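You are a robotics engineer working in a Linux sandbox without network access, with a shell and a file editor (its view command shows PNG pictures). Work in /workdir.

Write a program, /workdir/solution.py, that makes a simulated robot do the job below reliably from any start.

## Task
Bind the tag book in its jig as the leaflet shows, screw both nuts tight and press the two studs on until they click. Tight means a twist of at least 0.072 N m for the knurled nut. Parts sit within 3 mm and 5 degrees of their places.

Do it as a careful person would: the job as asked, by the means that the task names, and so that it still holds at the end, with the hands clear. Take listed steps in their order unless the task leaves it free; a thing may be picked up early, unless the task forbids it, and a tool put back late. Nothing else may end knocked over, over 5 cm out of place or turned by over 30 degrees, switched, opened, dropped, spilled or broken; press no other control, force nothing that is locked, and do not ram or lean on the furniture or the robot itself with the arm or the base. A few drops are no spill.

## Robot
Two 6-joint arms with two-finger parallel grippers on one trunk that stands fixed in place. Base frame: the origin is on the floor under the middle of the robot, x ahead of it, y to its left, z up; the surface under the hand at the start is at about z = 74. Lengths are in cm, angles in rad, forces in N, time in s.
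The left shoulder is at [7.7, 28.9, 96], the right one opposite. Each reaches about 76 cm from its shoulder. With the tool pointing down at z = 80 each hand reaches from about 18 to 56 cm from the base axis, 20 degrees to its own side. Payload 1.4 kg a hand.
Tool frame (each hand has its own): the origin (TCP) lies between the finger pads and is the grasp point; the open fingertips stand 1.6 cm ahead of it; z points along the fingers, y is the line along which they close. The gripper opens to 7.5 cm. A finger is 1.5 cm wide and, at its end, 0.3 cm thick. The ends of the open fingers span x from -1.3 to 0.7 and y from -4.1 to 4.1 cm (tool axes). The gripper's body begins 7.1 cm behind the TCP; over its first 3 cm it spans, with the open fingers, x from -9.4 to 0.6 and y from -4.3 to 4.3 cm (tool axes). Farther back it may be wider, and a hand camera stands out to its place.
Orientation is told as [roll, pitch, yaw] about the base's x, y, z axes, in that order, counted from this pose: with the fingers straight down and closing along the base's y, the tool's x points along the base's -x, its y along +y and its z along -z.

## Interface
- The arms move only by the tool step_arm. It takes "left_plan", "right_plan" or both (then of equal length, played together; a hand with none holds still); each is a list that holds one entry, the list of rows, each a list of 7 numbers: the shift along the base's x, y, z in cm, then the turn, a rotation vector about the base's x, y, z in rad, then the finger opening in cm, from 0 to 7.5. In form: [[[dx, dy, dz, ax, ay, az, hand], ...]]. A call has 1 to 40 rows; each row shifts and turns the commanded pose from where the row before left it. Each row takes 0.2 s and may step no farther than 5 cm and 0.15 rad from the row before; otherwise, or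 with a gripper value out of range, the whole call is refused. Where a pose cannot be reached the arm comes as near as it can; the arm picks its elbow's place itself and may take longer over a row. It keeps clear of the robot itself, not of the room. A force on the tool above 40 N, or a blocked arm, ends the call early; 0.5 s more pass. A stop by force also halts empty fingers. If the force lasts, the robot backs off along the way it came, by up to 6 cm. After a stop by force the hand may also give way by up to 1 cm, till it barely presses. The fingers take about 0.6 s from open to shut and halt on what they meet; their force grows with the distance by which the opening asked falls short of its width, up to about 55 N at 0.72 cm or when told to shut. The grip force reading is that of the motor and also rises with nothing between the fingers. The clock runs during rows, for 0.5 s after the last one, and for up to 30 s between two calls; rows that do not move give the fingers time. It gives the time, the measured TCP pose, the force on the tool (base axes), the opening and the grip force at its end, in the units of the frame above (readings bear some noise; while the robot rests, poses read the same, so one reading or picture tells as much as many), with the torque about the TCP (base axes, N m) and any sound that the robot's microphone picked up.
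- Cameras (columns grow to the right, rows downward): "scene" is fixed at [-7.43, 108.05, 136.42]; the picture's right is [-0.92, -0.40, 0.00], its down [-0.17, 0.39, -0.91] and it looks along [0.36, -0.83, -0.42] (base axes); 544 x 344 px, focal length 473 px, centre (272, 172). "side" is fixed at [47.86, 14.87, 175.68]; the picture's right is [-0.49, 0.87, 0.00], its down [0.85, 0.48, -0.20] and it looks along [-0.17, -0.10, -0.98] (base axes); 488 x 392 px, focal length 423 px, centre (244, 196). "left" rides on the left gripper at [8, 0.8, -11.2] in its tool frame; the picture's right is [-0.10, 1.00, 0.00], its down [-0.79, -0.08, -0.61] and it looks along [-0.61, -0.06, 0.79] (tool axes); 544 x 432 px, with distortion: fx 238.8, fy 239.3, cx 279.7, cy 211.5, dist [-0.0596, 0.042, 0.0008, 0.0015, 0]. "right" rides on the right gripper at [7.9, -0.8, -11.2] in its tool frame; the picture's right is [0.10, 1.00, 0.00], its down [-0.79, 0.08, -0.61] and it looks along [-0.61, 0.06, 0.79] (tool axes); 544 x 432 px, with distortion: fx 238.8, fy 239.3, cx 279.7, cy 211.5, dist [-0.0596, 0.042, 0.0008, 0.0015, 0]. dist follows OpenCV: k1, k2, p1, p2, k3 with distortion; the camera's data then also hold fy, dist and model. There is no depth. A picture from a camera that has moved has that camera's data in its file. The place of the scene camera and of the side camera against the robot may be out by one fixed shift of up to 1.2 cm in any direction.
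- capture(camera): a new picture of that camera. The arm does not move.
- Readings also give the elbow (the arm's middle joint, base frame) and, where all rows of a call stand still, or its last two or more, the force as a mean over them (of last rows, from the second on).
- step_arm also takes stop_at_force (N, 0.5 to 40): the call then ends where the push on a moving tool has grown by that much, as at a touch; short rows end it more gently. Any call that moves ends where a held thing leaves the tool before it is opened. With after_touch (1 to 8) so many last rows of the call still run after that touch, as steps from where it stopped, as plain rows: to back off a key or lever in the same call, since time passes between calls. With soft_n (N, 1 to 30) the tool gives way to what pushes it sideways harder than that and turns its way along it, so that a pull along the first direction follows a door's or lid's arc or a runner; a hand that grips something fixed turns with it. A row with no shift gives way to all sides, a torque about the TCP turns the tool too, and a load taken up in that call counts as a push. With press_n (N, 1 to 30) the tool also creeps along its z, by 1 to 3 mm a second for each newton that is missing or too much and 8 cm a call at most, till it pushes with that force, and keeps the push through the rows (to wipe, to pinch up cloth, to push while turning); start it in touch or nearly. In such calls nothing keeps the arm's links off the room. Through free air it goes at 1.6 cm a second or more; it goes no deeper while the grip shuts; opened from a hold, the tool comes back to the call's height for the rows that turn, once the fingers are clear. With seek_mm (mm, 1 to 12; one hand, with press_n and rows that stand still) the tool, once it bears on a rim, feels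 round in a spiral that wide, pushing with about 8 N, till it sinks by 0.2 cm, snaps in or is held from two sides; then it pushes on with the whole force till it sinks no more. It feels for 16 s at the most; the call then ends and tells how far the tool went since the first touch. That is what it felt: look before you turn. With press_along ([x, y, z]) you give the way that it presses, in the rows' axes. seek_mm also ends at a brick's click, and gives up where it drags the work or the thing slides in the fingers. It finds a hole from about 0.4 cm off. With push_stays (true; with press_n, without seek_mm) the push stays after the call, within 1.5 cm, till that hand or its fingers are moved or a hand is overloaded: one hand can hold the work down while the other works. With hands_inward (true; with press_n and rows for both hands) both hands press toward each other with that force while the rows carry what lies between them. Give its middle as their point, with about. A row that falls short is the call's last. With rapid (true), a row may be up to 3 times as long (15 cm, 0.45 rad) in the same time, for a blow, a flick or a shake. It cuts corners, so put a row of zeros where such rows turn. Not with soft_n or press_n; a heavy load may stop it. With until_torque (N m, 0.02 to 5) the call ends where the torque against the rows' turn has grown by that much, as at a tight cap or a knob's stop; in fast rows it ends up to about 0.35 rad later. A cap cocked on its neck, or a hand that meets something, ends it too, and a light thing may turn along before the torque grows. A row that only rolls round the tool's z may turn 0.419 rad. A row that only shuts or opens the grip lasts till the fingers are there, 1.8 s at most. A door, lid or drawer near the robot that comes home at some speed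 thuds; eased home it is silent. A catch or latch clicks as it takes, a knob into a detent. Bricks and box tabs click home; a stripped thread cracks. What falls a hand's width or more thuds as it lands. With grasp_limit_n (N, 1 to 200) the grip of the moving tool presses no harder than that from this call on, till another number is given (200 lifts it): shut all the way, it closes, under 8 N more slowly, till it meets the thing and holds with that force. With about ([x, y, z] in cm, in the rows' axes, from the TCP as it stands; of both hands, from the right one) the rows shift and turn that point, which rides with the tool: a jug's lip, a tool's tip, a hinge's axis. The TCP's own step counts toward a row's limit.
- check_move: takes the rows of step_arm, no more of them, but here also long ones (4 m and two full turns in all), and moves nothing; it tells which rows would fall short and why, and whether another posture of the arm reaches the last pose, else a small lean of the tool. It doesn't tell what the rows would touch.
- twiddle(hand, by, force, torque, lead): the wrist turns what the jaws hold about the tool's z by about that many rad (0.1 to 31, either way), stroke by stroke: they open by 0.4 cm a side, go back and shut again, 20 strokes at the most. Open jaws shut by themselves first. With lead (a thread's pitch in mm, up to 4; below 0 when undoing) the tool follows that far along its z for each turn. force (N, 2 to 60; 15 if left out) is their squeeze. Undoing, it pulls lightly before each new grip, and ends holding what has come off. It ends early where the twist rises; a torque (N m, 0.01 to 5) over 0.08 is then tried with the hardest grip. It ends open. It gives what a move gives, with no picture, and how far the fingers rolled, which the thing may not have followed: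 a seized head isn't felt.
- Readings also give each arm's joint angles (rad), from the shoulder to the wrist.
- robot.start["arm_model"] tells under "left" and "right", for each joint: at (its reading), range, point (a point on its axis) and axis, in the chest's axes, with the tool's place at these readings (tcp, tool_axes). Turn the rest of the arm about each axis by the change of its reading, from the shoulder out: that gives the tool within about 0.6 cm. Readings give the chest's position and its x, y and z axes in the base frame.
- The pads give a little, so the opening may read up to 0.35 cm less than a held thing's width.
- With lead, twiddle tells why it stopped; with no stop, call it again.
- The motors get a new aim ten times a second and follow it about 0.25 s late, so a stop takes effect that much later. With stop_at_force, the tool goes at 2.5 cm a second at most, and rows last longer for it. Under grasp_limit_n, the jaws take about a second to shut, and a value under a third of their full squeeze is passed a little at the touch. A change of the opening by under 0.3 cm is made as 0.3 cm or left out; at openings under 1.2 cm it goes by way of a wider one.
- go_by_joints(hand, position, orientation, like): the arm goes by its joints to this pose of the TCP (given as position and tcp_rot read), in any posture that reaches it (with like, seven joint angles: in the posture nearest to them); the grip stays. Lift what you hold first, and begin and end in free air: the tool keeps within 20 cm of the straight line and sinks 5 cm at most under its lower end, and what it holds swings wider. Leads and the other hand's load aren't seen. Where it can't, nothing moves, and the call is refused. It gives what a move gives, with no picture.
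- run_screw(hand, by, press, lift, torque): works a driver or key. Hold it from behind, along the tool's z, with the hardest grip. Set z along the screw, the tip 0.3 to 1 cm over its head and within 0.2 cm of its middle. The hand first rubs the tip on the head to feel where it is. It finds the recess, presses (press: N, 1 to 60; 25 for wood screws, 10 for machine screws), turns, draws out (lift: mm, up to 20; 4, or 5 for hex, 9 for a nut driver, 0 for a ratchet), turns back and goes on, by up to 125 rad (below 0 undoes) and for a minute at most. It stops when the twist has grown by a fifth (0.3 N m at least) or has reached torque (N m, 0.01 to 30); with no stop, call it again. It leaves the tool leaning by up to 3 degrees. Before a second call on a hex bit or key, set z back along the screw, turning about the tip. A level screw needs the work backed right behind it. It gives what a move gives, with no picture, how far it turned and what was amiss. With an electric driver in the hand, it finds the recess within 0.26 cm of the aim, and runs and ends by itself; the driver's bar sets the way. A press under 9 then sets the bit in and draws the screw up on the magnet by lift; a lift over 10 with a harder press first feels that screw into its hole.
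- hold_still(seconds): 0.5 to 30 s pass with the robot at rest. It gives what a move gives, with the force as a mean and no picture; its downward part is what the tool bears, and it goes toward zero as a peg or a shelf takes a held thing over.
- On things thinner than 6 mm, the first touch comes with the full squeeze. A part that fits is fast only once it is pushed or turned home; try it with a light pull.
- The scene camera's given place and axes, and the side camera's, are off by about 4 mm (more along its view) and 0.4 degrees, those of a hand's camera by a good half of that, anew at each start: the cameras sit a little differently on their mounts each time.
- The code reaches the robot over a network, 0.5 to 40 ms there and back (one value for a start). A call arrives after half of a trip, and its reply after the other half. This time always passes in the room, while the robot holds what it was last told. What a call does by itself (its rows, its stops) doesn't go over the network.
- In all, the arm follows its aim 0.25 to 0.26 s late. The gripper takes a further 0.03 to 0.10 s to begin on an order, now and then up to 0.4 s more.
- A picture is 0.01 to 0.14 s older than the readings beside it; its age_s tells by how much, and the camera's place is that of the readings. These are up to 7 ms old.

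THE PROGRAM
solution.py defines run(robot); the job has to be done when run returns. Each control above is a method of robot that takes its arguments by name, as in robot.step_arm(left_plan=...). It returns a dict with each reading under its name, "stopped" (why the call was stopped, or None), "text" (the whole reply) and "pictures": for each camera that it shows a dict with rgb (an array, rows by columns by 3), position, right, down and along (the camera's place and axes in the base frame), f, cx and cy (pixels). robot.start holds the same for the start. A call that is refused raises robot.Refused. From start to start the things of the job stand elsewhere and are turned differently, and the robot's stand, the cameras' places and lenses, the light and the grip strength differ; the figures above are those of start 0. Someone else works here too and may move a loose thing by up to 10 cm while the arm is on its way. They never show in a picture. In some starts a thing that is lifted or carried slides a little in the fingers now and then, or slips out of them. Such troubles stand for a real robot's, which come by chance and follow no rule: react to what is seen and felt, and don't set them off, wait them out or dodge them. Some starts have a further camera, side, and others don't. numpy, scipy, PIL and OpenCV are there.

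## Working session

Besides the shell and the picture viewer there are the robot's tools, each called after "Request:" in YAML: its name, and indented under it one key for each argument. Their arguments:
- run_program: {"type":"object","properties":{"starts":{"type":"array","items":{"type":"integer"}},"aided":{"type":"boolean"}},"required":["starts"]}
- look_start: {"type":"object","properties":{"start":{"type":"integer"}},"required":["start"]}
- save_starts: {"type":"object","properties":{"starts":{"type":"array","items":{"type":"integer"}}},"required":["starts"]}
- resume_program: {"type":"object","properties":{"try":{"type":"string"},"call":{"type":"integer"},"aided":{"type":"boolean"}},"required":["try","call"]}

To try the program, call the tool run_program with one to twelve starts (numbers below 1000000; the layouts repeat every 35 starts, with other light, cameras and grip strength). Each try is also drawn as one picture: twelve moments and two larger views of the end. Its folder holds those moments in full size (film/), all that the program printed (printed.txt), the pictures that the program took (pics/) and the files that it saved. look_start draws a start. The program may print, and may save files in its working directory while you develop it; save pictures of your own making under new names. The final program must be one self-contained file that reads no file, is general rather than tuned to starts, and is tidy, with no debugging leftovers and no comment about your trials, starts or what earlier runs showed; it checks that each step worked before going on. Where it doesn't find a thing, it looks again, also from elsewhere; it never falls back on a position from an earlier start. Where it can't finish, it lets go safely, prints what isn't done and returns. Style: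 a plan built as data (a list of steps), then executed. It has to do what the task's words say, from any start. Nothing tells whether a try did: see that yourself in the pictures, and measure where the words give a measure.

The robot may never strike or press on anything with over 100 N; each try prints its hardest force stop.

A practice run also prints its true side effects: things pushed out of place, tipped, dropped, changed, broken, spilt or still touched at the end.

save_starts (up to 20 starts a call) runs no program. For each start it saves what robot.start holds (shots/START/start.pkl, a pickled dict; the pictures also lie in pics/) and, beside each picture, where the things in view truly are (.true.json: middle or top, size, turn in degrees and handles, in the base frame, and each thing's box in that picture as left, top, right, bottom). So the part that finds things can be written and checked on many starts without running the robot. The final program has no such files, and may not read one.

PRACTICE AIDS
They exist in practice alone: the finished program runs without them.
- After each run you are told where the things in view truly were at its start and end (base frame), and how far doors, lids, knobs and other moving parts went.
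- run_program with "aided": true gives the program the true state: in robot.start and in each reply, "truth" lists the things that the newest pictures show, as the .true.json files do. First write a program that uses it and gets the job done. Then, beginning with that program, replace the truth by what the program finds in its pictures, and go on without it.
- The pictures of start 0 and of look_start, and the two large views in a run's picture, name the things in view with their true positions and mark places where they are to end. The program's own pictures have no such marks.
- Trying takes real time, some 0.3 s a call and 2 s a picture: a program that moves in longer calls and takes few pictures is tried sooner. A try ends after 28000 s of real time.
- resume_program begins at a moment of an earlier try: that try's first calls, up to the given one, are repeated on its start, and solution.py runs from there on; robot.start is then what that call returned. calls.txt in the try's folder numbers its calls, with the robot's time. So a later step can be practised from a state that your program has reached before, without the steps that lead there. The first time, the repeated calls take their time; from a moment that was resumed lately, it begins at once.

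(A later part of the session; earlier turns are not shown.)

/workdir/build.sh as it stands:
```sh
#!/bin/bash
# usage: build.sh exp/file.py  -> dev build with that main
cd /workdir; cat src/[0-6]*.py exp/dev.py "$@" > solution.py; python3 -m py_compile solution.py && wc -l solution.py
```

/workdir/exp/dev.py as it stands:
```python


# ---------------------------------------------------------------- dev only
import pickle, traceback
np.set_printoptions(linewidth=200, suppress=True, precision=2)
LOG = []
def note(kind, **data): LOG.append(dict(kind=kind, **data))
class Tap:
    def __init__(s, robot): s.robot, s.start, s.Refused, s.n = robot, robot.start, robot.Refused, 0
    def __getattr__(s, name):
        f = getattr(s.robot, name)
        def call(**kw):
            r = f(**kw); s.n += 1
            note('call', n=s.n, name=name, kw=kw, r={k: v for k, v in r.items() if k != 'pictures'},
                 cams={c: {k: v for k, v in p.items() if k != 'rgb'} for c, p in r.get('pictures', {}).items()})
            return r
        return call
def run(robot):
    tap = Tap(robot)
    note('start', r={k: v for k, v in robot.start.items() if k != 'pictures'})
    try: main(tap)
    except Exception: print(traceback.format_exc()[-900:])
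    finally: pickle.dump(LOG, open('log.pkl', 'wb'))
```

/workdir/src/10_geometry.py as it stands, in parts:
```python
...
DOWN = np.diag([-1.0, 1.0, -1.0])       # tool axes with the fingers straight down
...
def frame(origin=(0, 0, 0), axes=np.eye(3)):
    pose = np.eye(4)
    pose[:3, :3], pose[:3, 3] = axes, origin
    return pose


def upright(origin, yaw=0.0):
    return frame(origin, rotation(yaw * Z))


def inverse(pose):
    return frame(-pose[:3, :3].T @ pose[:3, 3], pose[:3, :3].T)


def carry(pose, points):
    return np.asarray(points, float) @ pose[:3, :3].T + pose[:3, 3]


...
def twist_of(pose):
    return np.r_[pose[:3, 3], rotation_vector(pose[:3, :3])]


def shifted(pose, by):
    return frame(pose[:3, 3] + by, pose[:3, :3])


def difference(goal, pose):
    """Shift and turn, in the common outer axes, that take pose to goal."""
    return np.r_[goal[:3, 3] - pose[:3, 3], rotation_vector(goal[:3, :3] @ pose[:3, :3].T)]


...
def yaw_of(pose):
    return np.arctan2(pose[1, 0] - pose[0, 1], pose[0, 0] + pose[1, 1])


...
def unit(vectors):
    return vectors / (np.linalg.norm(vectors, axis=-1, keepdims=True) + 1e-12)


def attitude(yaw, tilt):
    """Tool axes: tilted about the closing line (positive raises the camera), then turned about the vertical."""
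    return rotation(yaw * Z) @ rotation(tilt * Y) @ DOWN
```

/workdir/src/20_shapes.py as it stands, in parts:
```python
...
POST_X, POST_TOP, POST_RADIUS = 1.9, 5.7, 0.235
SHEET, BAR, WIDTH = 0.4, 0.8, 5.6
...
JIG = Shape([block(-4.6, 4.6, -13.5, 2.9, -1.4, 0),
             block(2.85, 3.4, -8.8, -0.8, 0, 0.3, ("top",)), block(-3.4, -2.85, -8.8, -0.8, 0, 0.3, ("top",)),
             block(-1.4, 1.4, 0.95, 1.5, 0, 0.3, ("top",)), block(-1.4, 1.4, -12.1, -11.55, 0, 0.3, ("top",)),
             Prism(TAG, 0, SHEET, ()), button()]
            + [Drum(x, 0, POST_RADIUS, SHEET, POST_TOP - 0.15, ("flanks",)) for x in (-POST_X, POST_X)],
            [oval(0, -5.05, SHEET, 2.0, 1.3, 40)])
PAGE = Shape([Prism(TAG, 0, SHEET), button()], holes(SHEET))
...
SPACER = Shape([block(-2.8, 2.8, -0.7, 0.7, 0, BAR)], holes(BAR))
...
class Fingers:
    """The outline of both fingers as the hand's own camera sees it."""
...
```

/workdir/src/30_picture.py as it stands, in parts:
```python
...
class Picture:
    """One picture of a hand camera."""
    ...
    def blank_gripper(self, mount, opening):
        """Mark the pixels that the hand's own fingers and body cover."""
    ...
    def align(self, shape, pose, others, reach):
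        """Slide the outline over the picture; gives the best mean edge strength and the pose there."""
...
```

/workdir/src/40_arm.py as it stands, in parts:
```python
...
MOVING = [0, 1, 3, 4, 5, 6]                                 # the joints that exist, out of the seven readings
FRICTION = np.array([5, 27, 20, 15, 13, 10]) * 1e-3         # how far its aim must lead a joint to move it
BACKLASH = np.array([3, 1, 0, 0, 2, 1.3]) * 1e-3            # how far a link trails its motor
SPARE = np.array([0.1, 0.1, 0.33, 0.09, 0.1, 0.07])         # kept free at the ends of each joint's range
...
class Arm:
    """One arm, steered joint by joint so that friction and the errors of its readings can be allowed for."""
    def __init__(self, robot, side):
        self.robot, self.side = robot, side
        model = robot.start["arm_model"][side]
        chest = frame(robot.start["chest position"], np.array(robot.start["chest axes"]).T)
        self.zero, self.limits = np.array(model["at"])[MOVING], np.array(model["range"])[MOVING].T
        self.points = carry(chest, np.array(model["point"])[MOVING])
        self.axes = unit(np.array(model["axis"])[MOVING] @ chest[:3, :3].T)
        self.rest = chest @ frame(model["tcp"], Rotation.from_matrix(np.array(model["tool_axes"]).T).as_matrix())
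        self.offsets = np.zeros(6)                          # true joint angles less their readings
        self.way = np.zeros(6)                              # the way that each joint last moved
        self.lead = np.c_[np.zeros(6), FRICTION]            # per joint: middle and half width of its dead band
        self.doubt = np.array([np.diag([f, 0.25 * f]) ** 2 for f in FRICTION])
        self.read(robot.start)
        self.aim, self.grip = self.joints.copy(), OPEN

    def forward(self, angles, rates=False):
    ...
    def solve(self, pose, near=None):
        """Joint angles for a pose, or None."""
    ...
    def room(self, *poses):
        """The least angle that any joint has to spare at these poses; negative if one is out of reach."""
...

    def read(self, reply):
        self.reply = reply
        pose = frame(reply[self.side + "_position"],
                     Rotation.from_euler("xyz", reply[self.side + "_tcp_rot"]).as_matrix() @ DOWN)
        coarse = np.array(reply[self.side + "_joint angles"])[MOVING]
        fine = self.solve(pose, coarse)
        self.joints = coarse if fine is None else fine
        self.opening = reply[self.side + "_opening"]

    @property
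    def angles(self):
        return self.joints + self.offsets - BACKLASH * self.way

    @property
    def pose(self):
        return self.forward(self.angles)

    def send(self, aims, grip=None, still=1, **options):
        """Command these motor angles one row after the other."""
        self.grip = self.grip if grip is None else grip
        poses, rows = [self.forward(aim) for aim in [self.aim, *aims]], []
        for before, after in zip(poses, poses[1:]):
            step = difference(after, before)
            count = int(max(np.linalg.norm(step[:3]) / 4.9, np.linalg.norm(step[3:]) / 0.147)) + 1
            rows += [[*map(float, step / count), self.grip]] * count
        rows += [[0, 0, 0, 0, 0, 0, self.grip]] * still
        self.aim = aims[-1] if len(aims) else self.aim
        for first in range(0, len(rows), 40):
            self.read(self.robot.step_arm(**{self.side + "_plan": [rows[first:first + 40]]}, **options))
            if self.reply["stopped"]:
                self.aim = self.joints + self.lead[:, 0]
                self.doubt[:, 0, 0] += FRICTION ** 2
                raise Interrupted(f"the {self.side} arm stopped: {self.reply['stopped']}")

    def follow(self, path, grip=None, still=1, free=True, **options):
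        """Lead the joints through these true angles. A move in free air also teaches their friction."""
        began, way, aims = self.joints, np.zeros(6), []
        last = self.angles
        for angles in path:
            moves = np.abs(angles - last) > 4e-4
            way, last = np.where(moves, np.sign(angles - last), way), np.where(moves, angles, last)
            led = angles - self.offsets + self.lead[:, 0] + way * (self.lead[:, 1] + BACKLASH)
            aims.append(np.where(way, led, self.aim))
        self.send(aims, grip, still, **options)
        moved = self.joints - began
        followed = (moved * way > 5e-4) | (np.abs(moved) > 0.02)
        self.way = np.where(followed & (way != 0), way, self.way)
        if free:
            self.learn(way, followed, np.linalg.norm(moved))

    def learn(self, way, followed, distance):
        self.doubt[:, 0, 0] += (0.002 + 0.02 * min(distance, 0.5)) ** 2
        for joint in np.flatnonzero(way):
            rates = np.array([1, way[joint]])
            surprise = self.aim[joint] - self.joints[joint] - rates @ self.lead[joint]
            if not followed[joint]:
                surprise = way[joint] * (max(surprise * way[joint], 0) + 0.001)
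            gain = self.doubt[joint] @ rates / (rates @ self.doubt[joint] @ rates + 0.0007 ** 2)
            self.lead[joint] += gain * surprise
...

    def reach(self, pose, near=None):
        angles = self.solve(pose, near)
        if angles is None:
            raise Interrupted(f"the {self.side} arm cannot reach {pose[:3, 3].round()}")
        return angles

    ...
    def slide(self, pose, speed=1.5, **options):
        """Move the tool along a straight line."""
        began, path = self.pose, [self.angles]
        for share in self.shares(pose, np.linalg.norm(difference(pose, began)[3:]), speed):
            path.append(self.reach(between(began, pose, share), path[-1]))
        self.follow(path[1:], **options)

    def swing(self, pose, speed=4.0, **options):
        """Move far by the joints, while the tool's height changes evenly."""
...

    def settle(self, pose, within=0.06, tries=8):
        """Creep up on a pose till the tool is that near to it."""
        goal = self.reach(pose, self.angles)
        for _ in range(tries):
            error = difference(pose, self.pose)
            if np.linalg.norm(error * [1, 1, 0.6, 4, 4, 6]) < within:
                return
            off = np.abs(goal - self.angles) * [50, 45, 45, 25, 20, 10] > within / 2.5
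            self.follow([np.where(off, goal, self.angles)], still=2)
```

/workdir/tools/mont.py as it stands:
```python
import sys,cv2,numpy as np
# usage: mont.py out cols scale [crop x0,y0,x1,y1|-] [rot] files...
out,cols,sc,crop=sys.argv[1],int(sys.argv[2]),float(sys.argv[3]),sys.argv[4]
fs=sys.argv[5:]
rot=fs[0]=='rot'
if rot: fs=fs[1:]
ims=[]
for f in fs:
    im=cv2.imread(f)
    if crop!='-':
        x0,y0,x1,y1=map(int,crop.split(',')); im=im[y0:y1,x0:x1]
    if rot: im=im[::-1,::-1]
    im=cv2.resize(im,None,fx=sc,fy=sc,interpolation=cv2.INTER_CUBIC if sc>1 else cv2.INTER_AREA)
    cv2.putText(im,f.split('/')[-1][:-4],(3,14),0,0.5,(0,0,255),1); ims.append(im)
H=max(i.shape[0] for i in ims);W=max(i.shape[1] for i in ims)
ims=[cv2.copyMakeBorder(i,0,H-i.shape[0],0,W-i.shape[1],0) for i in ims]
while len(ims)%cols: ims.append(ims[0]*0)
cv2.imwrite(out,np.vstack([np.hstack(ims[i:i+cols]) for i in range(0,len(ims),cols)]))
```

```bash
cd /workdir; python3 - <<'E'
s=open('src/40_arm.py').read()
a=s.index('    def read(self, reply):'); b=s.index('    @property\n    def pose')
s=s[:a]+'''    def read(self, reply):
        """Take in a reply; its pose sharpens its coarse joint readings."""
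        pose = frame(reply[self.side + "_position"],
                     Rotation.from_euler("xyz", reply[self.side + "_tcp_rot"]).as_matrix() @ DOWN)
        coarse = np.array(reply[self.side + "_joint angles"])[MOVING]
        reached, rates = self.forward(coarse, True)
        weights = np.array([0.1, 0.1, 0.1, 1, 1, 1])
        rates, error = rates * weights[:, None], difference(pose, reached) * weights
        self.joints = coarse + np.linalg.solve(rates.T @ rates + np.eye(6), rates.T @ error)
        self.links = np.clip(self.links, self.joints - BACKLASH, self.joints + BACKLASH)
        self.reply, self.opening = reply, reply[self.side + "_opening"]

    @property
    def angles(self):
        return self.links + self.offsets

'''+s[b:]
s=s.replace('''        self.way = np.zeros(6)                              # the way that each joint last moved
''','''        self.links = np.array(robot.start[side + "_joint angles"])[MOVING]      # the readings, less backlash
''')
a=s.index('        self.send(aims, grip, still, **options)'); b=s.index('    def reach(')
s=s[:a]+'''        self.send(aims, grip, still, **options)
        if free:
            self.learn(way, self.joints - began)

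    def learn(self, way, moved):
        self.doubt[:, 0, 0] += (0.001 + 0.02 * min(np.linalg.norm(moved), 0.5)) ** 2
        for joint in np.flatnonzero(way * moved > 0.003):
            rates = np.array([1, way[joint]])
            surprise = self.aim[joint] - self.joints[joint] - rates @ self.lead[joint]
            gain = self.doubt[joint] @ rates / (rates @ self.doubt[joint] @ rates + 0.003 ** 2)
            self.lead[joint] += gain * surprise
            self.doubt[joint] -= np.outer(gain, rates @ self.doubt[joint])
        self.lead[:, 1] = np.clip(self.lead[:, 1], 0.4 * FRICTION, 1.8 * FRICTION)

'''+s[b:]
a=s.index('    def settle(')
s=s[:a]+'''    def edge_on(self, steps):
        """Turn joints by small angles: each is first loaded almost to where it starts to move."""
        way, began = np.sign(steps), self.joints
        loaded = (self.aim - self.joints - self.lead[:, 0]) * way
        primed = self.aim + way * np.maximum(0, 0.8 * self.lead[:, 1] - loaded)
        self.send([(self.aim + primed) / 2, primed, primed + 0.4 * steps, primed + 0.8 * steps], still=2)
        self.learn(way, self.joints - began)

    def settle(self, pose, within=0.05, height=0.1, tries=10):
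        """Creep up on a pose with the wrist and the shoulder's lift, which move most finely; the tilt gives a little."""
        weights = np.array([1, 1, within / height, 0.5, 0.5, 5])
        for _ in range(tries):
            reached, rates = self.forward(self.angles, True)
            error, rates = difference(pose, reached) * weights, rates * weights[:, None]
            if np.linalg.norm(error[[0, 1, 2, 5]]) < within:
                return
            steps = np.zeros(6)
            for joints in ([3, 4, 5], [1, 3, 4, 5]):
                steps[joints] = np.linalg.lstsq(rates[:, joints], error, rcond=None)[0]
                if abs((error - rates @ steps)[2]) < 0.7 * within:
                    break
            self.edge_on(steps * (np.abs(steps) * np.linalg.norm(rates, axis=0) > 0.4 * within))
'''
s=s.replace('FRICTION = np.array([5, 27, 20, 15, 13, 10])','FRICTION = np.array([5, 25, 11, 10, 13, 8])')
open('src/40_arm.py','w').write(s)
E
cat > src/50_eye.py <<'E'


# ---------------------------------------------------------------- hand cameras

def camera_pose(data):
    axes = np.transpose([data["right"], data["down"], data["along"]])
    return frame(data["position"], Rotation.from_matrix(axes).as_matrix())


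class Eye:
    """A hand's camera. Its true place on the hand comes from where it sees the fingers."""

    def __init__(self, arm):
        self.arm = arm
        data = arm.robot.start["pictures"][arm.side]
        self.mount = self.drawn = inverse(arm.pose) @ camera_pose(data)

    def capture(self):
        return Picture(self.arm.robot.capture(camera=self.arm.side)["pictures"][self.arm.side])

    def find_mount(self, picture):
        fingers, guess = Fingers(self.arm.opening), inverse(self.drawn)
        start = picture.align(fingers, guess, (), 12)[1]
        fit = picture.fit(fingers, guess, [0.25, 0.25, 0.25, 0.004, 0.004, 0.004], start=start)
        self.mount = inverse(fit.pose)
        return fit.backed

    def look(self):
        picture = self.capture()
        picture.blank_gripper(self.mount, self.arm.opening)
        picture.camera, picture.angles = self.arm.pose @ self.mount, self.arm.angles
        return picture
E
cat > exp/x3.py <<'E'
def rad(d): return np.radians(d)
def seejig(E,J,reach=20):
    P=E.look(); g=inverse(P.camera)@J
    st=max((P.align(JIG,g@upright([0,0,0],y),(),reach) for y in (-.04,0,.04)),key=lambda t:t[0])[1]
    f=P.fit(JIG,g,[2,2,2,.08,.08,.08],start=st,reaches=(6,5,4,3,2.5,2,2,1.5,1.5))
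    return P,f
def main(robot):
    A=Arm(robot,'left'); E=Eye(A); print(E.find_mount(Picture(robot.start['pictures']['left'])))
    J=frame([47,11.3,75.4]); U=[10,10,10,1e3,1e3,1e3]
    G=frame([47,11,86],attitude(rad(-90),rad(-25)))
    A.swing(G)
    def show(tag):
        P,f=seejig(E,J); T=J@inverse(f.pose)@inverse(E.mount); q=A.solve(T,A.joints)
        print(tag,'%.2f'%f.backed,'true-read',((q-A.joints)*1e3).round(1),'read',((A.joints-q0)*1e3).round(0),'lead',((A.aim-A.joints)*1e3).round(0),(difference(T,A.forward(A.joints))*U).round(1)[:3])
    q0=A.joints; m=np.array([1,0,0,0,1,1])
    for s in (1,-1):
        A.send([A.aim+s*m*0.003*k for k in range(1,13)],still=3); show('moved')
        c=A.joints+A.lead[:,0]; 
        for share in (0,-.6):
            a=np.where(m,c+s*share*FRICTION,A.aim); A.send([(a+A.aim)/2,a],still=3); show('share%.1f'%share)
        for k in range(3):
            A.send([A.aim-s*m*0.002,A.aim-s*m*0.004],still=3); show('back')
        A.send([A.aim-s*m*0.003*k for k in range(1,5)],still=3); show('back')
    for k,(p,yaw,tilt) in enumerate([([47,11,86],-90,-25),([47,11,86],90,30)]):
        G=frame(p,attitude(np.radians(yaw),np.radians(tilt)))
        A.swing(G); print('swing',(difference(G,A.pose)*U).round(1))
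        for d in ([0,0,0],[.3,0,0],[0,.1,0],[-.1,-.1,0],[0,0,-.5],[.1,.1,-.3]):
            G=shifted(G,d); n=robot.n; A.settle(G); print('   ',robot.n-n,(difference(G,A.pose)*U).round(1))
E
./build.sh exp/x3.py
```

```text
604 solution.py
```

Request:
run_program:
  starts: [0]

```text
start 0: the program ran to its end; ended at 175 s after 107 calls; force stops 0; side effects: none; picture: runs/009_start0/film.png
truly, at the start (base frame, cm): spacer bar middle [46.1, 40.1, 75.0], turned -91.0 degrees; pink page middle [46.8, 28.9, 76.0], turned -87.0 degrees; spacer bar middle [34.5, -25.5, 75.0], turned -105.0 degrees; cream page middle [37.2, -14.6, 76.0], turned -104.0 degrees; spacer bar middle [36.9, 39.6, 75.0], turned -85.0 degrees; gold page middle [37.6, 28.4, 76.0], turned -87.0 degrees; spacer bar middle [43.4, -27.7, 75.0], turned -99.0 degrees; teal front cover middle [46.1, -16.8, 75.9], turned -104.0 degrees; knurled nut middle [52.9, 26.3, 75.3], turned -87.0 degrees; knurled nut middle [52.6, -15.4, 75.3], turned -104.0 degrees; red rose stud middle [53.2, 32.9, 75.6], turned -87.0 degrees; blue jewel stud middle [51.6, -21.8, 75.3], turned -104.0 degrees; back cover middle [47.0, 6.0, 78.2], turned -90.0 degrees; binding jig middle [47.0, 6.0, 74.8], turned -90.0 degrees; cover tray middle [42.2, -20.0, 74.7], turned -104.0 degrees; page tray middle [43.5, 32.7, 74.7], turned -87.0 degrees
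truly, at the end (base frame, cm): spacer bar middle [46.1, 40.1, 75.0], turned -91.0 degrees; pink page middle [46.8, 28.9, 76.0], turned -87.0 degrees; spacer bar middle [34.5, -25.5, 75.0], turned -105.0 degrees; cream page middle [37.2, -14.6, 76.0], turned -104.0 degrees; spacer bar middle [36.9, 39.6, 75.0], turned -85.0 degrees; gold page middle [37.6, 28.4, 76.0], turned -87.0 degrees; spacer bar middle [43.4, -27.7, 75.0], turned -99.0 degrees; teal front cover middle [46.1, -16.8, 75.9], turned -104.0 degrees; knurled nut middle [52.9, 26.3, 75.3], turned -87.0 degrees; knurled nut middle [52.6, -15.4, 75.3], turned -104.0 degrees; red rose stud middle [53.2, 32.9, 75.6], turned -87.0 degrees; blue jewel stud middle [51.6, -21.8, 75.3], turned -104.0 degrees; back cover middle [47.0, 6.0, 78.2], turned -90.0 degrees; binding jig middle [47.0, 6.0, 74.8], turned -90.0 degrees; tag book leaflet middle [69.4, 4.4, 87.3], turned -91.0 degrees; page tray middle [43.5, 32.7, 74.7], turned -87.0 degrees
d [ 4. 15. -6. -0. 12.  6.] [-1.2  3.3  2.9]
share0.0 0.89 true-read [-19.1 -19.   24.9 -16.4 -33.9  22.4] read [27.  7. -6. -9. 11. 17.] lead [ 1. 15. -6. -0.  0. -4.] [-1.2  3.2  3. ]
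share-0.6 0.87 true-read [-17.  -16.3  21.  -13.7 -34.8  23.3] read [25.  7. -6. -9. 11. 14.] lead [ 0. 15. -6. -1. -8. -6.] [-1.4  2.1  2.8]
back 0.87 true-read [-15.9 -17.8  23.2 -15.7 -33.7  23.5] read [24.  7. -7. -9. 11. 14.] lead [ -3.  15.  -5.  -1. -11. -10.] [-1.6  1.9  2.9]
back 0.85 true-read [-14.4 -18.6  24.7 -17.4 -33.9  24.1] read [ 22.   7.  -6. -10.  10.   9.] lead [ -5.  15.  -6.   0. -15.  -9.] [-1.9  1.2  2.9]
back 0.86 true-read [-12.2 -26.   36.1 -27.  -30.   25.8] read [ 22.   7.  -6. -10.  10.   7.] lead [ -9.  15.  -6.  -0. -19. -10.] [-2.6  1.1  3.1]
back 0.86 true-read [-14.5 -17.6  22.9 -14.9 -33.9  23.3] read [  7.   8.  -7. -10.  -5.  -9.] lead [ -6.  14.  -5.   0. -16.  -7.] [-2.   1.3  2.9]
moved 0.88 true-read [-14.  -17.8  22.3 -14.9 -32.9  23.3] read [-30.   8.  -6. -10. -40. -42.] lead [ -6.  14.  -6.   0. -16. -10.] [-1.8  1.2  3.3]
share0.0 0.90 true-read [-15.5 -22.9  30.6 -22.  -33.3  23.2] read [-27.   8.  -7. -10. -39. -43.] lead [-2. 14. -5.  0. -2. -3.] [-1.9  1.9  3.5]
share-0.6 0.90 true-read [-16.9 -21.3  28.6 -20.2 -34.   23.4] read [-26.   8.  -6. -10. -38. -44.] lead [ 0. 14. -6.  1.  6.  2.] [-1.7  2.3  3.4]
back 0.90 true-read [-18.4 -20.8  28.  -19.7 -34.   22.7] read [-25.   8.  -6. -10. -38. -43.] lead [ 2. 14. -6.  1. 10.  6.] [-1.4  2.9  3.3]
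back 0.90 true-read [-19.8 -20.7  28.1 -19.7 -34.6  21.7] read [-23.   8.  -7. -10. -37. -42.] lead [ 5. 14. -5.  1. 12.  9.] [-1.1  3.5  3.2]
back 0.90 true-read [-19.7 -19.6  24.7 -15.6 -34.5  21.1] read [-21.   9.  -7. -11. -35. -37.] lead [ 7. 13. -5.  1. 14.  8.] [-1.1  3.4  3.6]
back 0.89 true-read [-20.2 -17.   21.  -13.6 -35.2  21.4] read [ -9.   9.  -7. -10. -23. -23.] lead [ 6. 13. -5.  1. 14.  6.] [-0.7  3.4  3.3]
swing [-0.3  1.5 -1.5  0.9  4.8  9.7]
    10 [-0.3  0.5 -0.6 -5.  10.9  0.7]
    8 [ -0.1  -0.    0.5 -12.1  22.4   1.1]
    3 [ -0.1  -0.3   0.3 -19.3  23.7  -0.1]
    10 [  1.3  -0.8  -0.3 -14.4  14.4   1.3]
    10 [  0.3  -0.3   2.5 -17.8   9.9   2.1]
    9 [  0.3  -0.3  -0.2 -23.9  14.4   0.8]
swing [-1.3 -0.7 -0.3 -2.3  4.6 -1.4]
    5 [ 0.2  0.3 -0.6 19.5 -6.9 -1.2]
    8 [-0.4 -0.1  0.2 17.2 12.5 -1.4]
    3 [ 0.3  0.1  0.7 11.2  9.7 -1.6]
    5 [ 0.1  0.4  0.5 24.4  8.5 -0.8]
    4 [ 0.4  0.2 -0.2 22.5  1.6 -0.8]
    1 [-0.1 -0.1 -0.3 10.6  7.3 -2. ]
```

```bash
cd /workdir; head -17 runs/009*/printed.txt
```

```text
1.0
moved 0.88 true-read [-19.3 -20.2  27.2 -18.9 -34.   22.7] read [28.  7. -6. -9. 11. 17.] lead [ 4. 15. -6. -0. 12.  6.] [-1.2  3.3  2.9]
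share0.0 0.89 true-read [-19.1 -19.   24.9 -16.4 -33.9  22.4] read [27.  7. -6. -9. 11. 17.] lead [ 1. 15. -6. -0.  0. -4.] [-1.2  3.2  3. ]
share-0.6 0.87 true-read [-17.  -16.3  21.  -13.7 -34.8  23.3] read [25.  7. -6. -9. 11. 14.] lead [ 0. 15. -6. -1. -8. -6.] [-1.4  2.1  2.8]
back 0.87 true-read [-15.9 -17.8  23.2 -15.7 -33.7  23.5] read [24.  7. -7. -9. 11. 14.] lead [ -3.  15.  -5.  -1. -11. -10.] [-1.6  1.9  2.9]
back 0.85 true-read [-14.4 -18.6  24.7 -17.4 -33.9  24.1] read [ 22.   7.  -6. -10.  10.   9.] lead [ -5.  15.  -6.   0. -15.  -9.] [-1.9  1.2  2.9]
back 0.86 true-read [-12.2 -26.   36.1 -27.  -30.   25.8] read [ 22.   7.  -6. -10.  10.   7.] lead [ -9.  15.  -6.  -0. -19. -10.] [-2.6  1.1  3.1]
back 0.86 true-read [-14.5 -17.6  22.9 -14.9 -33.9  23.3] read [  7.   8.  -7. -10.  -5.  -9.] lead [ -6.  14.  -5.   0. -16.  -7.] [-2.   1.3  2.9]
moved 0.88 true-read [-14.  -17.8  22.3 -14.9 -32.9  23.3] read [-30.   8.  -6. -10. -40. -42.] lead [ -6.  14.  -6.   0. -16. -10.] [-1.8  1.2  3.3]
share0.0 0.90 true-read [-15.5 -22.9  30.6 -22.  -33.3  23.2] read [-27.   8.  -7. -10. -39. -43.] lead [-2. 14. -5.  0. -2. -3.] [-1.9  1.9  3.5]
share-0.6 0.90 true-read [-16.9 -21.3  28.6 -20.2 -34.   23.4] read [-26.   8.  -6. -10. -38. -44.] lead [ 0. 14. -6.  1.  6.  2.] [-1.7  2.3  3.4]
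back 0.90 true-read [-18.4 -20.8  28.  -19.7 -34.   22.7] read [-25.   8.  -6. -10. -38. -43.] lead [ 2. 14. -6.  1. 10.  6.] [-1.4  2.9  3.3]
back 0.90 true-read [-19.8 -20.7  28.1 -19.7 -34.6  21.7] read [-23.   8.  -7. -10. -37. -42.] lead [ 5. 14. -5.  1. 12.  9.] [-1.1  3.5  3.2]
back 0.90 true-read [-19.7 -19.6  24.7 -15.6 -34.5  21.1] read [-21.   9.  -7. -11. -35. -37.] lead [ 7. 13. -5.  1. 14.  8.] [-1.1  3.4  3.6]
back 0.89 true-read [-20.2 -17.   21.  -13.6 -35.2  21.4] read [ -9.   9.  -7. -10. -23. -23.] lead [ 6. 13. -5.  1. 14.  6.] [-0.7  3.4  3.3]
swing [-0.3  1.5 -1.5  0.9  4.8  9.7]
    10 [-0.3  0.5 -0.6 -5.  10.9  0.7]
```

```bash
cd /workdir; sed -i 's/^BACKLASH = np.array(\[3, 1, 0, 0, 2, 1.3\]) \* 1e-3 /BACKLASH = np.array([27, 5, 0, 0, 5, 10]) * 1e-4  /' src/40_arm.py; grep -n BACKLASH src/40_arm.py | head -1
cat >> src/50_eye.py <<'E'

    def calibrate(self, views, jig):
        """Find the errors of the joint readings from fits of the level jig, seen from several sides."""
        arm = self.arm
        floor = np.diag([0.05, 0.05, 0.05, 0.003, 0.003, 0.003]) ** 2
        whiten = [np.linalg.cholesky(np.linalg.inv(np.linalg.inv(fit.information + np.eye(6)) + floor)).T
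                  for _, fit in views]

        def misfit(values):
            place = upright(values[6:9], values[9])
            seen = [weights @ twist_of(inverse(arm.forward(links + values[:6]) @ self.mount @ fit.pose) @ place)
                    for weights, (links, fit) in zip(whiten, views)]
            return np.r_[np.ravel(seen), values[:6] / [0.006, 0.01, 0.01, 0.04, 0.04, 0.04], (values[8] - PLATE) / 0.2]

        best = least_squares(misfit, np.r_[arm.offsets, jig[:3, 3], yaw_of(jig)], loss="soft_l1", f_scale=2)
        arm.offsets = best.x[:6]
        return upright(best.x[6:9], best.x[9]), np.sqrt(np.mean(best.fun ** 2))


TABLE = 74.0
PLATE = TABLE + 1.4
E
sed -i 's/picture.camera, picture.angles = self.arm.pose @ self.mount, self.arm.angles/picture.camera, picture.links = self.arm.pose @ self.mount, self.arm.links/' src/50_eye.py
cat > exp/p1.py <<'E'
rad=np.radians
U=np.array([10,10,10,1e3,1e3,1e3])
PAD=np.array([(x,0,z) for x in np.arange(-2.5,0.65,0.1) for z in np.arange(-0.45,1.6,0.1) if x>-0.5-(1.55-z)*0.85])
def pinch(yaw,tilt,low,top):
    axes=attitude(yaw,tilt); pad=PAD@axes.T; lift=low-pad[:,2].min()
    mid=pad[pad[:,2]+lift<top].mean(0)
    return frame([-mid[0],-mid[1],lift],axes)
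def level(T): return upright(T[:3,3],yaw_of(T))
def see(P,shape,T,others=(),reach=20,spread=[2,2,2,.08,.08,.08],yaws=(-.04,0,.04)):
    g=inverse(P.camera)@T; others=[(s,inverse(P.camera)@p) for s,p in others]
    st=max((P.align(shape,g@upright([0,0,0],y),others,reach) for y in yaws),key=lambda t:t[0])[1]
    f=P.fit(shape,g,spread,others,start=st,reaches=(6,5,4,3,2.5,2,2,1.5,1.5) if reach>10 else (3,2.5,2,2,1.5,1.5))
    note('fit',n=P.n,shape=[k for k,v in globals().items() if v is shape][0],pose=f.pose,guess=g,backed=f.backed,others=[([k for k,v in globals().items() if v is s][0],p) for s,p in others],mount=P.mount,opening=P.opening,camera=P.camera)
    return P.camera@f.pose,f
_look=Eye.look
def look(self):
    P=_look(self); P.n=self.arm.robot.n; P.mount=self.mount; P.opening=self.arm.opening; return P
Eye.look=look
def tru(robot,name,k=0):
    L=sorted([t for t in robot.start['truth'] if name in t['name']],key=lambda t:-t['centre'][1]); t=L[k]
    yaw=rad(t['yaw']+90); off=0 if t['size'][0]<3 else 5.3
    return upright([t['centre'][0],t['centre'][1],t['foot_top_z'][0]],yaw)@frame([0,off,0])
def setup(robot,side):
    A=Arm(robot,side); E=Eye(A); E.find_mount(Picture(robot.start['pictures'][side]))
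    J=shifted(tru(robot,'binding jig'),[0,0,1.4]); views=[]; c=carry(J,[0,-5,0]); s=1 if side=='left' else -1
    for yaw,tilt,d in ((0,-20,[-1,2*s,13]),(-45*s,-25,[-2,3*s,12]),(-85*s,-30,[-2,5*s,12])):
        G=frame(c+d,attitude(rad(yaw),rad(tilt)))
        while A.room(G)<0: G=shifted(G,unit(A.points[0]-G[:3,3])*[1,1,0])
        A.swing(G); P=E.look(); T,f=see(P,JIG,J); views.append((P.links,f))
        J,rms=E.calibrate(views,J)
    print(side,'cal',rms.round(2),A.offsets*1e3,J[:3,3],[round(f.backed,2) for _,f in views])
    return A,E,J
def rise(A,z): A.slide(shifted(A.pose,(z-A.pose[2,3])*Z),speed=2.5)
def pick(A,E,shape,T,yaw,tilt,low,top,limit=None,opening=7.5):
    g=pinch(yaw,tilt,low,top)
    A.swing(shifted(T@g,[0,0,9]),grip=opening); A.slide(shifted(T@g,[0,0,3]))
    T2,f=see(E.look(),shape,T,reach=12,spread=[1,1,.3,.01,.01,.1]); print(' seen',(difference(T2,T)*U).round(1),round(f.backed,2)); T=level(T2)
    A.slide(shifted(T@g,[0,0,.8])); A.settle(shifted(T@g,[0,0,.8]),0.1,0.3,4); A.slide(T@g,speed=.5); A.settle(T@g,0.1,0.1,4)
    P=E.look(); T2,f=see(P,shape,T,reach=4,spread=[.3,.3,.3,.01,.01,.03],yaws=(0,)); print(' at grasp',(difference(level(T2)@g,A.pose)*U).round(1),round(f.backed,2))
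    before=A.pose; A.send([],grip=0,still=5,**({'grasp_limit_n':limit} if limit else {})); print(' shut',A.opening,A.reply[A.side+'_grasp_force'],(difference(A.pose,before)*U).round(1))
    held=inverse(A.pose)@level(T2); rise(A,A.pose[2,3]+9)
    T3,f=see(E.look(),shape,A.pose@held,reach=6,spread=[.2,.2,.2,.05,.02,.02],yaws=(0,)); h2=inverse(A.pose)@T3; print(' held',(twist_of(inverse(held)@h2)*U).round(1),round(f.backed,2),A.opening)
    return h2
def thread(A,E,J,shape,held,stack,seat,err=(0,0)):
    hov=frame([err[0],err[1],POST_TOP+.45])
    A.swing(shifted(J@hov@inverse(held),[0,0,3])); A.slide(J@hov@inverse(held))
    for k in range(4):
        P=E.look(); T,f=see(P,shape,A.pose@held,reach=3,spread=[.1,.1,.1,.03,.02,.02],yaws=(0,)); held=inverse(A.pose)@T
        J2,g=see(P,JIG,J,[(shape,T)]+[(s,J@p) for s,p in stack],reach=8,spread=[.5,.5,.5,.02,.02,.02],yaws=(0,))
        e=twist_of(inverse(J2@hov)@T); print('  hover',(e*U).round(1),'%.2f %.2f'%(f.backed,g.backed),'J',(difference(J2,J)*U).round(1)); J=J2
        if np.hypot(*e[:2])<0.06 and abs(e[5])<.015: break
        A.settle(J@hov@inverse(held),0.04,0.15)
    for z in (.2,0,-.2,-.4,-.7,-1):
        A.slide(J@frame([err[0],err[1],POST_TOP+z])@inverse(held),free=False); print('  down',z,(twist_of(inverse(J)@A.pose@held)*U-[0,0,POST_TOP*10,0,0,0]).round(1),A.reply['left_ft_force'])
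    E.look()
    if (inverse(J)@A.pose@held)[2,3]>POST_TOP-.4: print('  STUCK'); return False
    A.slide(J@frame([0,0,seat+.5])@inverse(held),speed=.6,free=False); print('  low',(twist_of(inverse(J)@A.pose@held)*U-[0,0,seat*10,0,0,0]).round(1),A.reply['left_ft_force'])
    E.look(); A.send([],grip=7.5,still=4); rise(A,J[2,3]+11); E.look(); return True
E
cat > exp/x4.py <<'E'
def main(robot):
    A,E,J=setup(robot,'left'); stack=[]; seat=SHEET
    for name,k,shape,h,low in (('spacer',0,SPACER,BAR,.2),('pink',0,PAGE,SHEET,-.3),('spacer',1,SPACER,BAR,.2),('gold',0,PAGE,SHEET,-.3)):
        print(name); held=pick(A,E,shape,tru(robot,name,k),rad(-90),rad(-20),low,h)
        if not thread(A,E,J,shape,held,stack,seat): break
        stack.append((shape,frame([0,0,seat]))); seat+=h
E
./build.sh exp/p1.py exp/x4.py
```

```text
7:BACKLASH = np.array([27, 5, 0, 0, 5, 10]) * 1e-4             # how far a link trails its motor
661 solution.py
```

Request:
run_program:
  starts: [0]
  aided: true

```text
start 0: the program ran to its end; ended at 51 s after 37 calls; force stops 1, the hardest at 40 N; side effects: book jig is still touched; picture: runs/010_start0/film.png
truly, at the start (base frame, cm): spacer bar middle [46.1, 40.1, 75.0], turned -91.0 degrees; pink page middle [46.8, 28.9, 76.0], turned -87.0 degrees; spacer bar middle [34.5, -25.5, 75.0], turned -105.0 degrees; cream page middle [37.2, -14.6, 76.0], turned -104.0 degrees; spacer bar middle [36.9, 39.6, 75.0], turned -85.0 degrees; gold page middle [37.6, 28.4, 76.0], turned -87.0 degrees; spacer bar middle [43.4, -27.7, 75.0], turned -99.0 degrees; teal front cover middle [46.1, -16.8, 75.9], turned -104.0 degrees; knurled nut middle [52.9, 26.3, 75.3], turned -87.0 degrees; knurled nut middle [52.6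, -15.4, 75.3], turned -104.0 degrees; red rose stud middle [53.2, 32.9, 75.6], turned -87.0 degrees; blue jewel stud middle [51.6, -21.8, 75.3], turned -104.0 degrees; back cover middle [47.0, 6.0, 78.2], turned -90.0 degrees; binding jig middle [47.0, 6.0, 74.8], turned -90.0 degrees; cover tray middle [42.2, -20.0, 74.7], turned -104.0 degrees; page tray middle [43.5, 32.7, 74.7], turned -87.0 degrees
truly, at the end (base frame, cm): spacer bar middle [47.1, 11.2, 80.6], turned -90.0 degrees; pink page middle [46.8, 28.9, 76.0], turned -87.0 degrees; spacer bar middle [34.5, -25.5, 75.0], turned -105.0 degrees; cream page middle [37.2, -14.6, 76.0], turned -104.0 degrees; spacer bar middle [36.9, 39.6, 75.0], turned -85.0 degrees; gold page middle [37.6, 28.4, 76.0], turned -87.0 degrees; spacer bar middle [43.4, -27.7, 75.0], turned -99.0 degrees; teal front cover middle [46.1, -16.8, 75.9], turned -104.0 degrees; knurled nut middle [52.9, 26.3, 75.3], turned -87.0 degrees; knurled nut middle [52.6, -15.4, 75.3], turned -104.0 degrees; red rose stud middle [53.2, 32.9, 75.6], turned -87.0 degrees; blue jewel stud middle [51.6, -21.8, 75.3], turned -104.0 degrees; back cover middle [47.0, 6.0, 78.2], turned -90.0 degrees; binding jig middle [47.0, 6.0, 74.8], turned -90.0 degrees; page tray middle [43.5, 32.7, 74.7], turned -87.0 degrees; tag book leaflet middle [69.4, 4.4, 87.3], turned -91.0 degrees
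left cal 0.67 [  0.     1.24  -4.88 -15.03 -33.38  24.63] [47.44 10.39 75.35] [np.float64(0.85), np.float64(0.8), np.float64(0.91)]
spacer
 seen [ 4.7 -6.8 -1.7 -1.3  0.9 -4.1] 1.0
 at grasp [-0.6 -0.1  0.1  1.2 -6.2  2.4] 0.99
 shut 5.51 54.7 [-0.3 -0.1 -0.1  5.6  3.  -1.3]
 held [ 0.2  0.1  0.2 20.5  3.6  0.2] 0.83 5.51
  hover [ 1.9  2.  -0.1  3.2  4.9  2.5] 0.83 0.84 J [-1.  -0.1 -0.4 -0.8 -3.  -2.8]
  hover [ -0.6  -0.1  -1.4 -14.1  17.2  -0.7] 0.80 0.87 J [ 0.4 -0.1  0.7 -1.3 -2.1  0.9]
  down 0.2 [ 1.6  0.6  2.  -0.6 -2.1  4.9] [8.3, -3.0, -1.4]
  down 0 [ 0.5 -0.3 -0.1  1.4  3.1  2.3] [-2.0, 1.6, 2.5]
  down -0.2 [ 0.8 -0.3  0.  -0.8 -3.5  0.9] [8.0, -2.3, -0.5]
  down -0.4 [ 0.2 -0.2 -3.7  0.4 -0.1  0.8] [-0.5, -0.1, 3.3]
  down -0.7 [ 0.5 -0.7 -6.3  0.4  0.8 -0. ] [0.9, 0.6, 3.4]
  down -1 [ 0.5 -0.5 -9.   0.4  0.4 -0.7] [0.2, -1.1, 3.2]
  low [  0.5  -1.6  41.5 -21.6   1.9   2.4] [0.1, 0.7, 20.0]
Traceback (most recent call last):
  File "solution.py", line 595, in run
    try: main(tap)
         ~~~~^^^^^
  File "solution.py", line 660, in main
    if not thread(A,E,J,shape,held,stack,seat): break
           ~~~~~~^^^^^^^^^^^^^^^^^^^^^^^^^^^^^
  File "solution.py", line 655, in thread
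    E.look(); A.send([],grip=7.5,still=4); rise(A,J[2,3]+11); E.look(); return True
              ~~~~~~^^^^^^^^^^^^^^^^^^^^^
  File "solution.py", line 445, in send
    raise Interrupted(f"the {self.side} arm stopped: {self.reply['stopped']}")
<run_path>.Interrupted: the left arm stopped: stopped in row 2 (left hand): the force on the tool passed its limit at 40 N (the readings are from after the stop); the commanded pose is now the measured one
```

```bash
cd /workdir; head -36 runs/010*/printed.txt
```

```text
left cal 0.67 [  0.     1.24  -4.88 -15.03 -33.38  24.63] [47.44 10.39 75.35] [np.float64(0.85), np.float64(0.8), np.float64(0.91)]
spacer
 seen [ 4.7 -6.8 -1.7 -1.3  0.9 -4.1] 1.0
 at grasp [-0.6 -0.1  0.1  1.2 -6.2  2.4] 0.99
 shut 5.51 54.7 [-0.3 -0.1 -0.1  5.6  3.  -1.3]
 held [ 0.2  0.1  0.2 20.5  3.6  0.2] 0.83 5.51
  hover [ 1.9  2.  -0.1  3.2  4.9  2.5] 0.83 0.84 J [-1.  -0.1 -0.4 -0.8 -3.  -2.8]
  hover [ -0.6  -0.1  -1.4 -14.1  17.2  -0.7] 0.80 0.87 J [ 0.4 -0.1  0.7 -1.3 -2.1  0.9]
  down 0.2 [ 1.6  0.6  2.  -0.6 -2.1  4.9] [8.3, -3.0, -1.4]
  down 0 [ 0.5 -0.3 -0.1  1.4  3.1  2.3] [-2.0, 1.6, 2.5]
  down -0.2 [ 0.8 -0.3  0.  -0.8 -3.5  0.9] [8.0, -2.3, -0.5]
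  down -0.4 [ 0.2 -0.2 -3.7  0.4 -0.1  0.8] [-0.5, -0.1, 3.3]
  down -0.7 [ 0.5 -0.7 -6.3  0.4  0.8 -0. ] [0.9, 0.6, 3.4]
  down -1 [ 0.5 -0.5 -9.   0.4  0.4 -0.7] [0.2, -1.1, 3.2]
  low [  0.5  -1.6  41.5 -21.6   1.9   2.4] [0.1, 0.7, 20.0]
Traceback (most recent call last):
  File "solution.py", line 595, in run
    try: main(tap)
         ~~~~^^^^^
  File "solution.py", line 660, in main
    if not thread(A,E,J,shape,held,stack,seat): break
           ~~~~~~^^^^^^^^^^^^^^^^^^^^^^^^^^^^^
  File "solution.py", line 655, in thread
    E.look(); A.send([],grip=7.5,still=4); rise(A,J[2,3]+11); E.look(); return True
              ~~~~~~^^^^^^^^^^^^^^^^^^^^^
  File "solution.py", line 445, in send
    raise Interrupted(f"the {self.side} arm stopped: {self.reply['stopped']}")
<run_path>.Interrupted: the left arm stopped: stopped in row 2 (left hand): the force on the tool passed its limit at 40 N (the readings are from after the stop); the commanded pose is now the measured one
```

```bash
cd /workdir; ls runs/010*/pics | grep png | tr '\n' ' '; cd runs/010*/pics; f=($(ls 0*_left.png)); python3 /workdir/tools/mont.py /workdir/v/a.png 2 4 190,130,370,290 ${f[@]: -4}
```

```text
000_left.png 000_right.png 000_scene.png 000_side.png 002_left.png 005_left.png 007_left.png 011_left.png 017_left.png 021_left.png 025_left.png 034_left.png 042_left.png 045_left.png 
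```

View /workdir/v/a.png

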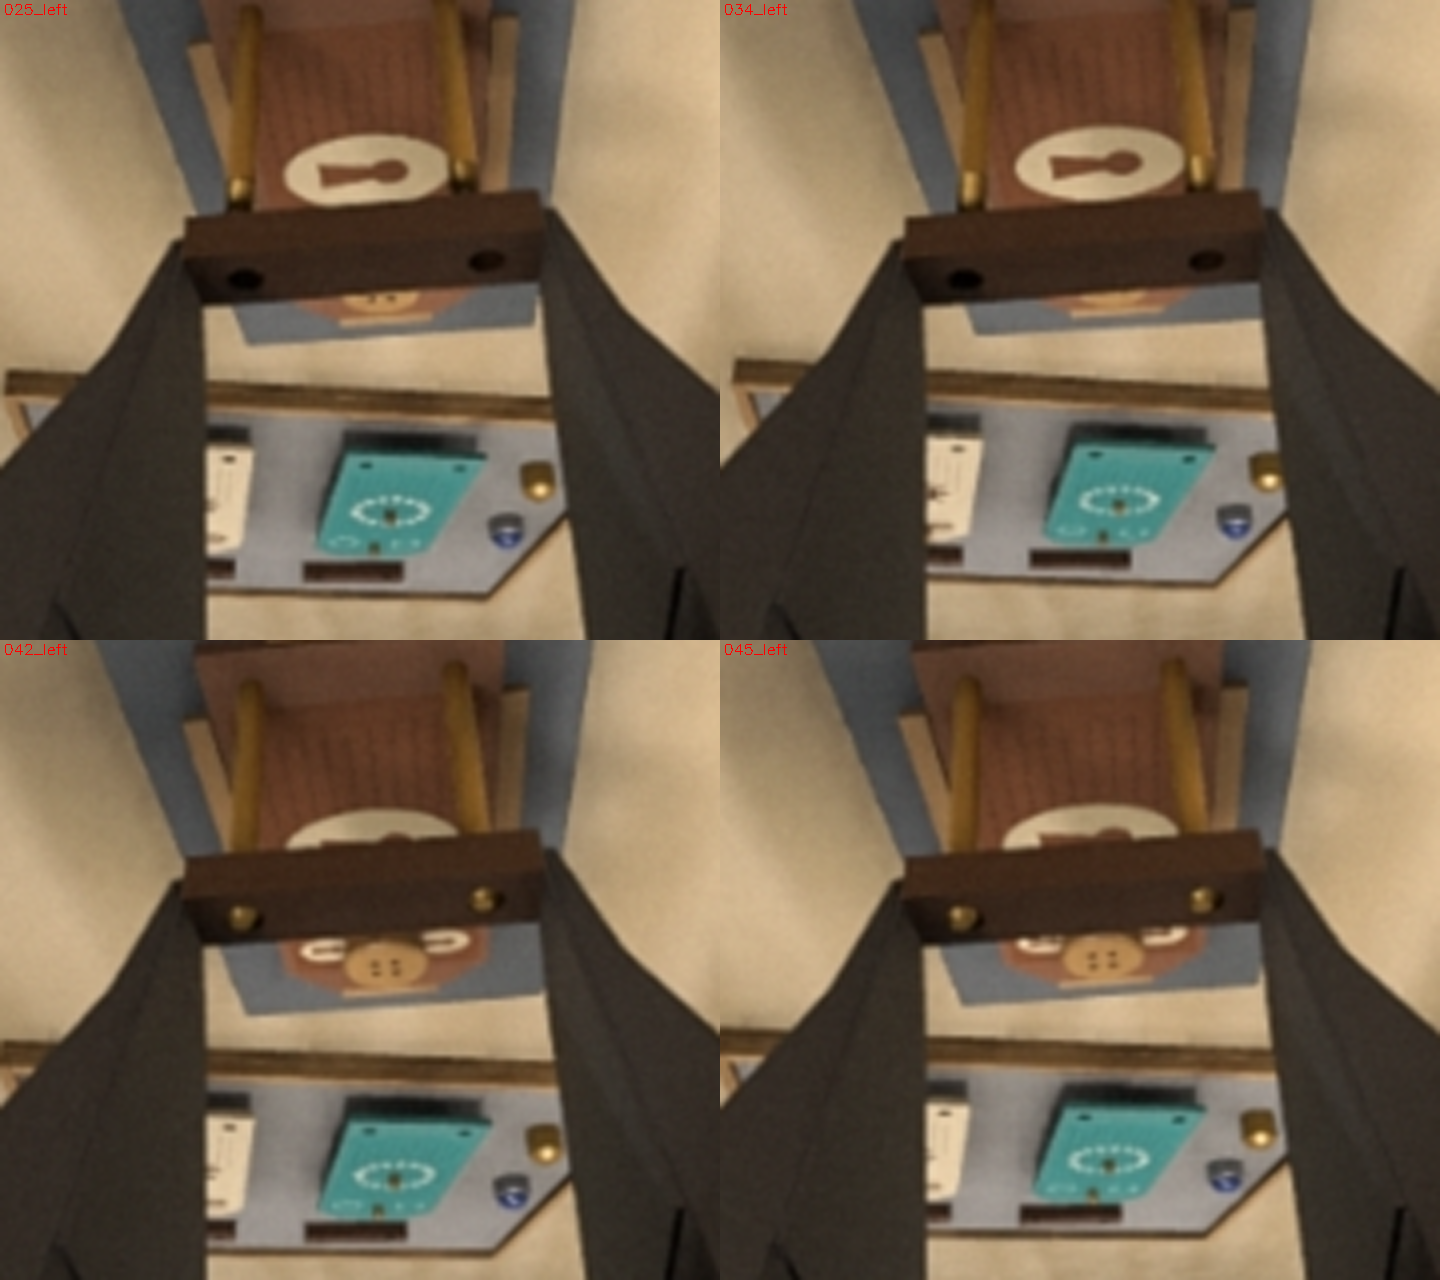

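```bash
cd /workdir; python3 - <<'E'
s=open('src/40_arm.py').read()
s=s.replace('''                self.aim = self.joints + self.lead[:, 0]
                self.doubt[:, 0, 0] += FRICTION ** 2
''','''                self.aim = self.joints
''')
open('src/40_arm.py','w').write(s)
s=open('exp/p1.py').read()
a=s.index("    for z in (.2,0,-.2")
s=s[:a].replace('def thread(','def hover(')+"    return J,held\n"
open('exp/p1.py','w').write(s)
E
cat > exp/x4.py <<'E'
def main(robot):
    A,E,J=setup(robot,'left'); stack=[]; seat=SHEET
    held=pick(A,E,SPACER,tru(robot,'spacer',0),rad(-90),rad(-20),.2,BAR)
    J,held=hover(A,E,J,SPACER,held,stack,seat)
    def st(tag,pic=False):
        s=''
        if pic:
            P=E.look(); T,f=see(P,SPACER,A.pose@held,reach=3,spread=[.1,.1,.1,.03,.02,.02],yaws=(0,))
            J2,g=see(P,JIG,J,[(SPACER,T)],reach=4,spread=[.5,.5,.5,.02,.02,.02],yaws=(0,)); s=(twist_of(inverse(J2)@A.pose@held)*U-[0,0,POST_TOP*10,0,0,0]).round(1)
        print(tag,(twist_of(inverse(J)@A.pose@held)*U-[0,0,POST_TOP*10,0,0,0]).round(1),s,A.reply['left_ft_force'])
    at=lambda z:J@frame([0,0,POST_TOP+z])@inverse(held)
    def play():
        a=A.aim.copy(); 
        for j,amt in ((3,.035),(4,.04),(5,.04)):
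            c=A.joints[j]+A.lead[j,0]
            for s in (1,-1):
                b=a.copy(); b[j]=c+s*amt; A.send([A.aim+(b-A.aim)*k/4 for k in range(1,5)],still=2); st(' j%d %+d'%(j,s),True)
            a[j]=c; A.send([a],still=1)
    for z in (.1,-.2,-.5): A.slide(at(z),free=False); st('down')
    play()
    for z in (-.9,-1.4): A.slide(at(z),free=False); st('down')
    a=A.aim.copy(); c=A.joints+A.lead[:,0]; a[3:]=c[3:]
    for amp in (1,1.5,2,3):
        A.send([a+amp*FRICTION*[0,0,0,np.cos(t),np.sin(t),np.sin(2*t)] for t in np.arange(1,17)*np.pi/4]+[a],still=1); st('wig %.1f'%amp)
        if (inverse(J)@A.pose@held)[2,3]<POST_TOP-1.15: break
    A.slide(at(-2),free=False); st('down'); play()
    A.slide(at(-3),free=False); st('down')
E
./build.sh exp/p1.py exp/x4.py
```

```text
676 solution.py
```

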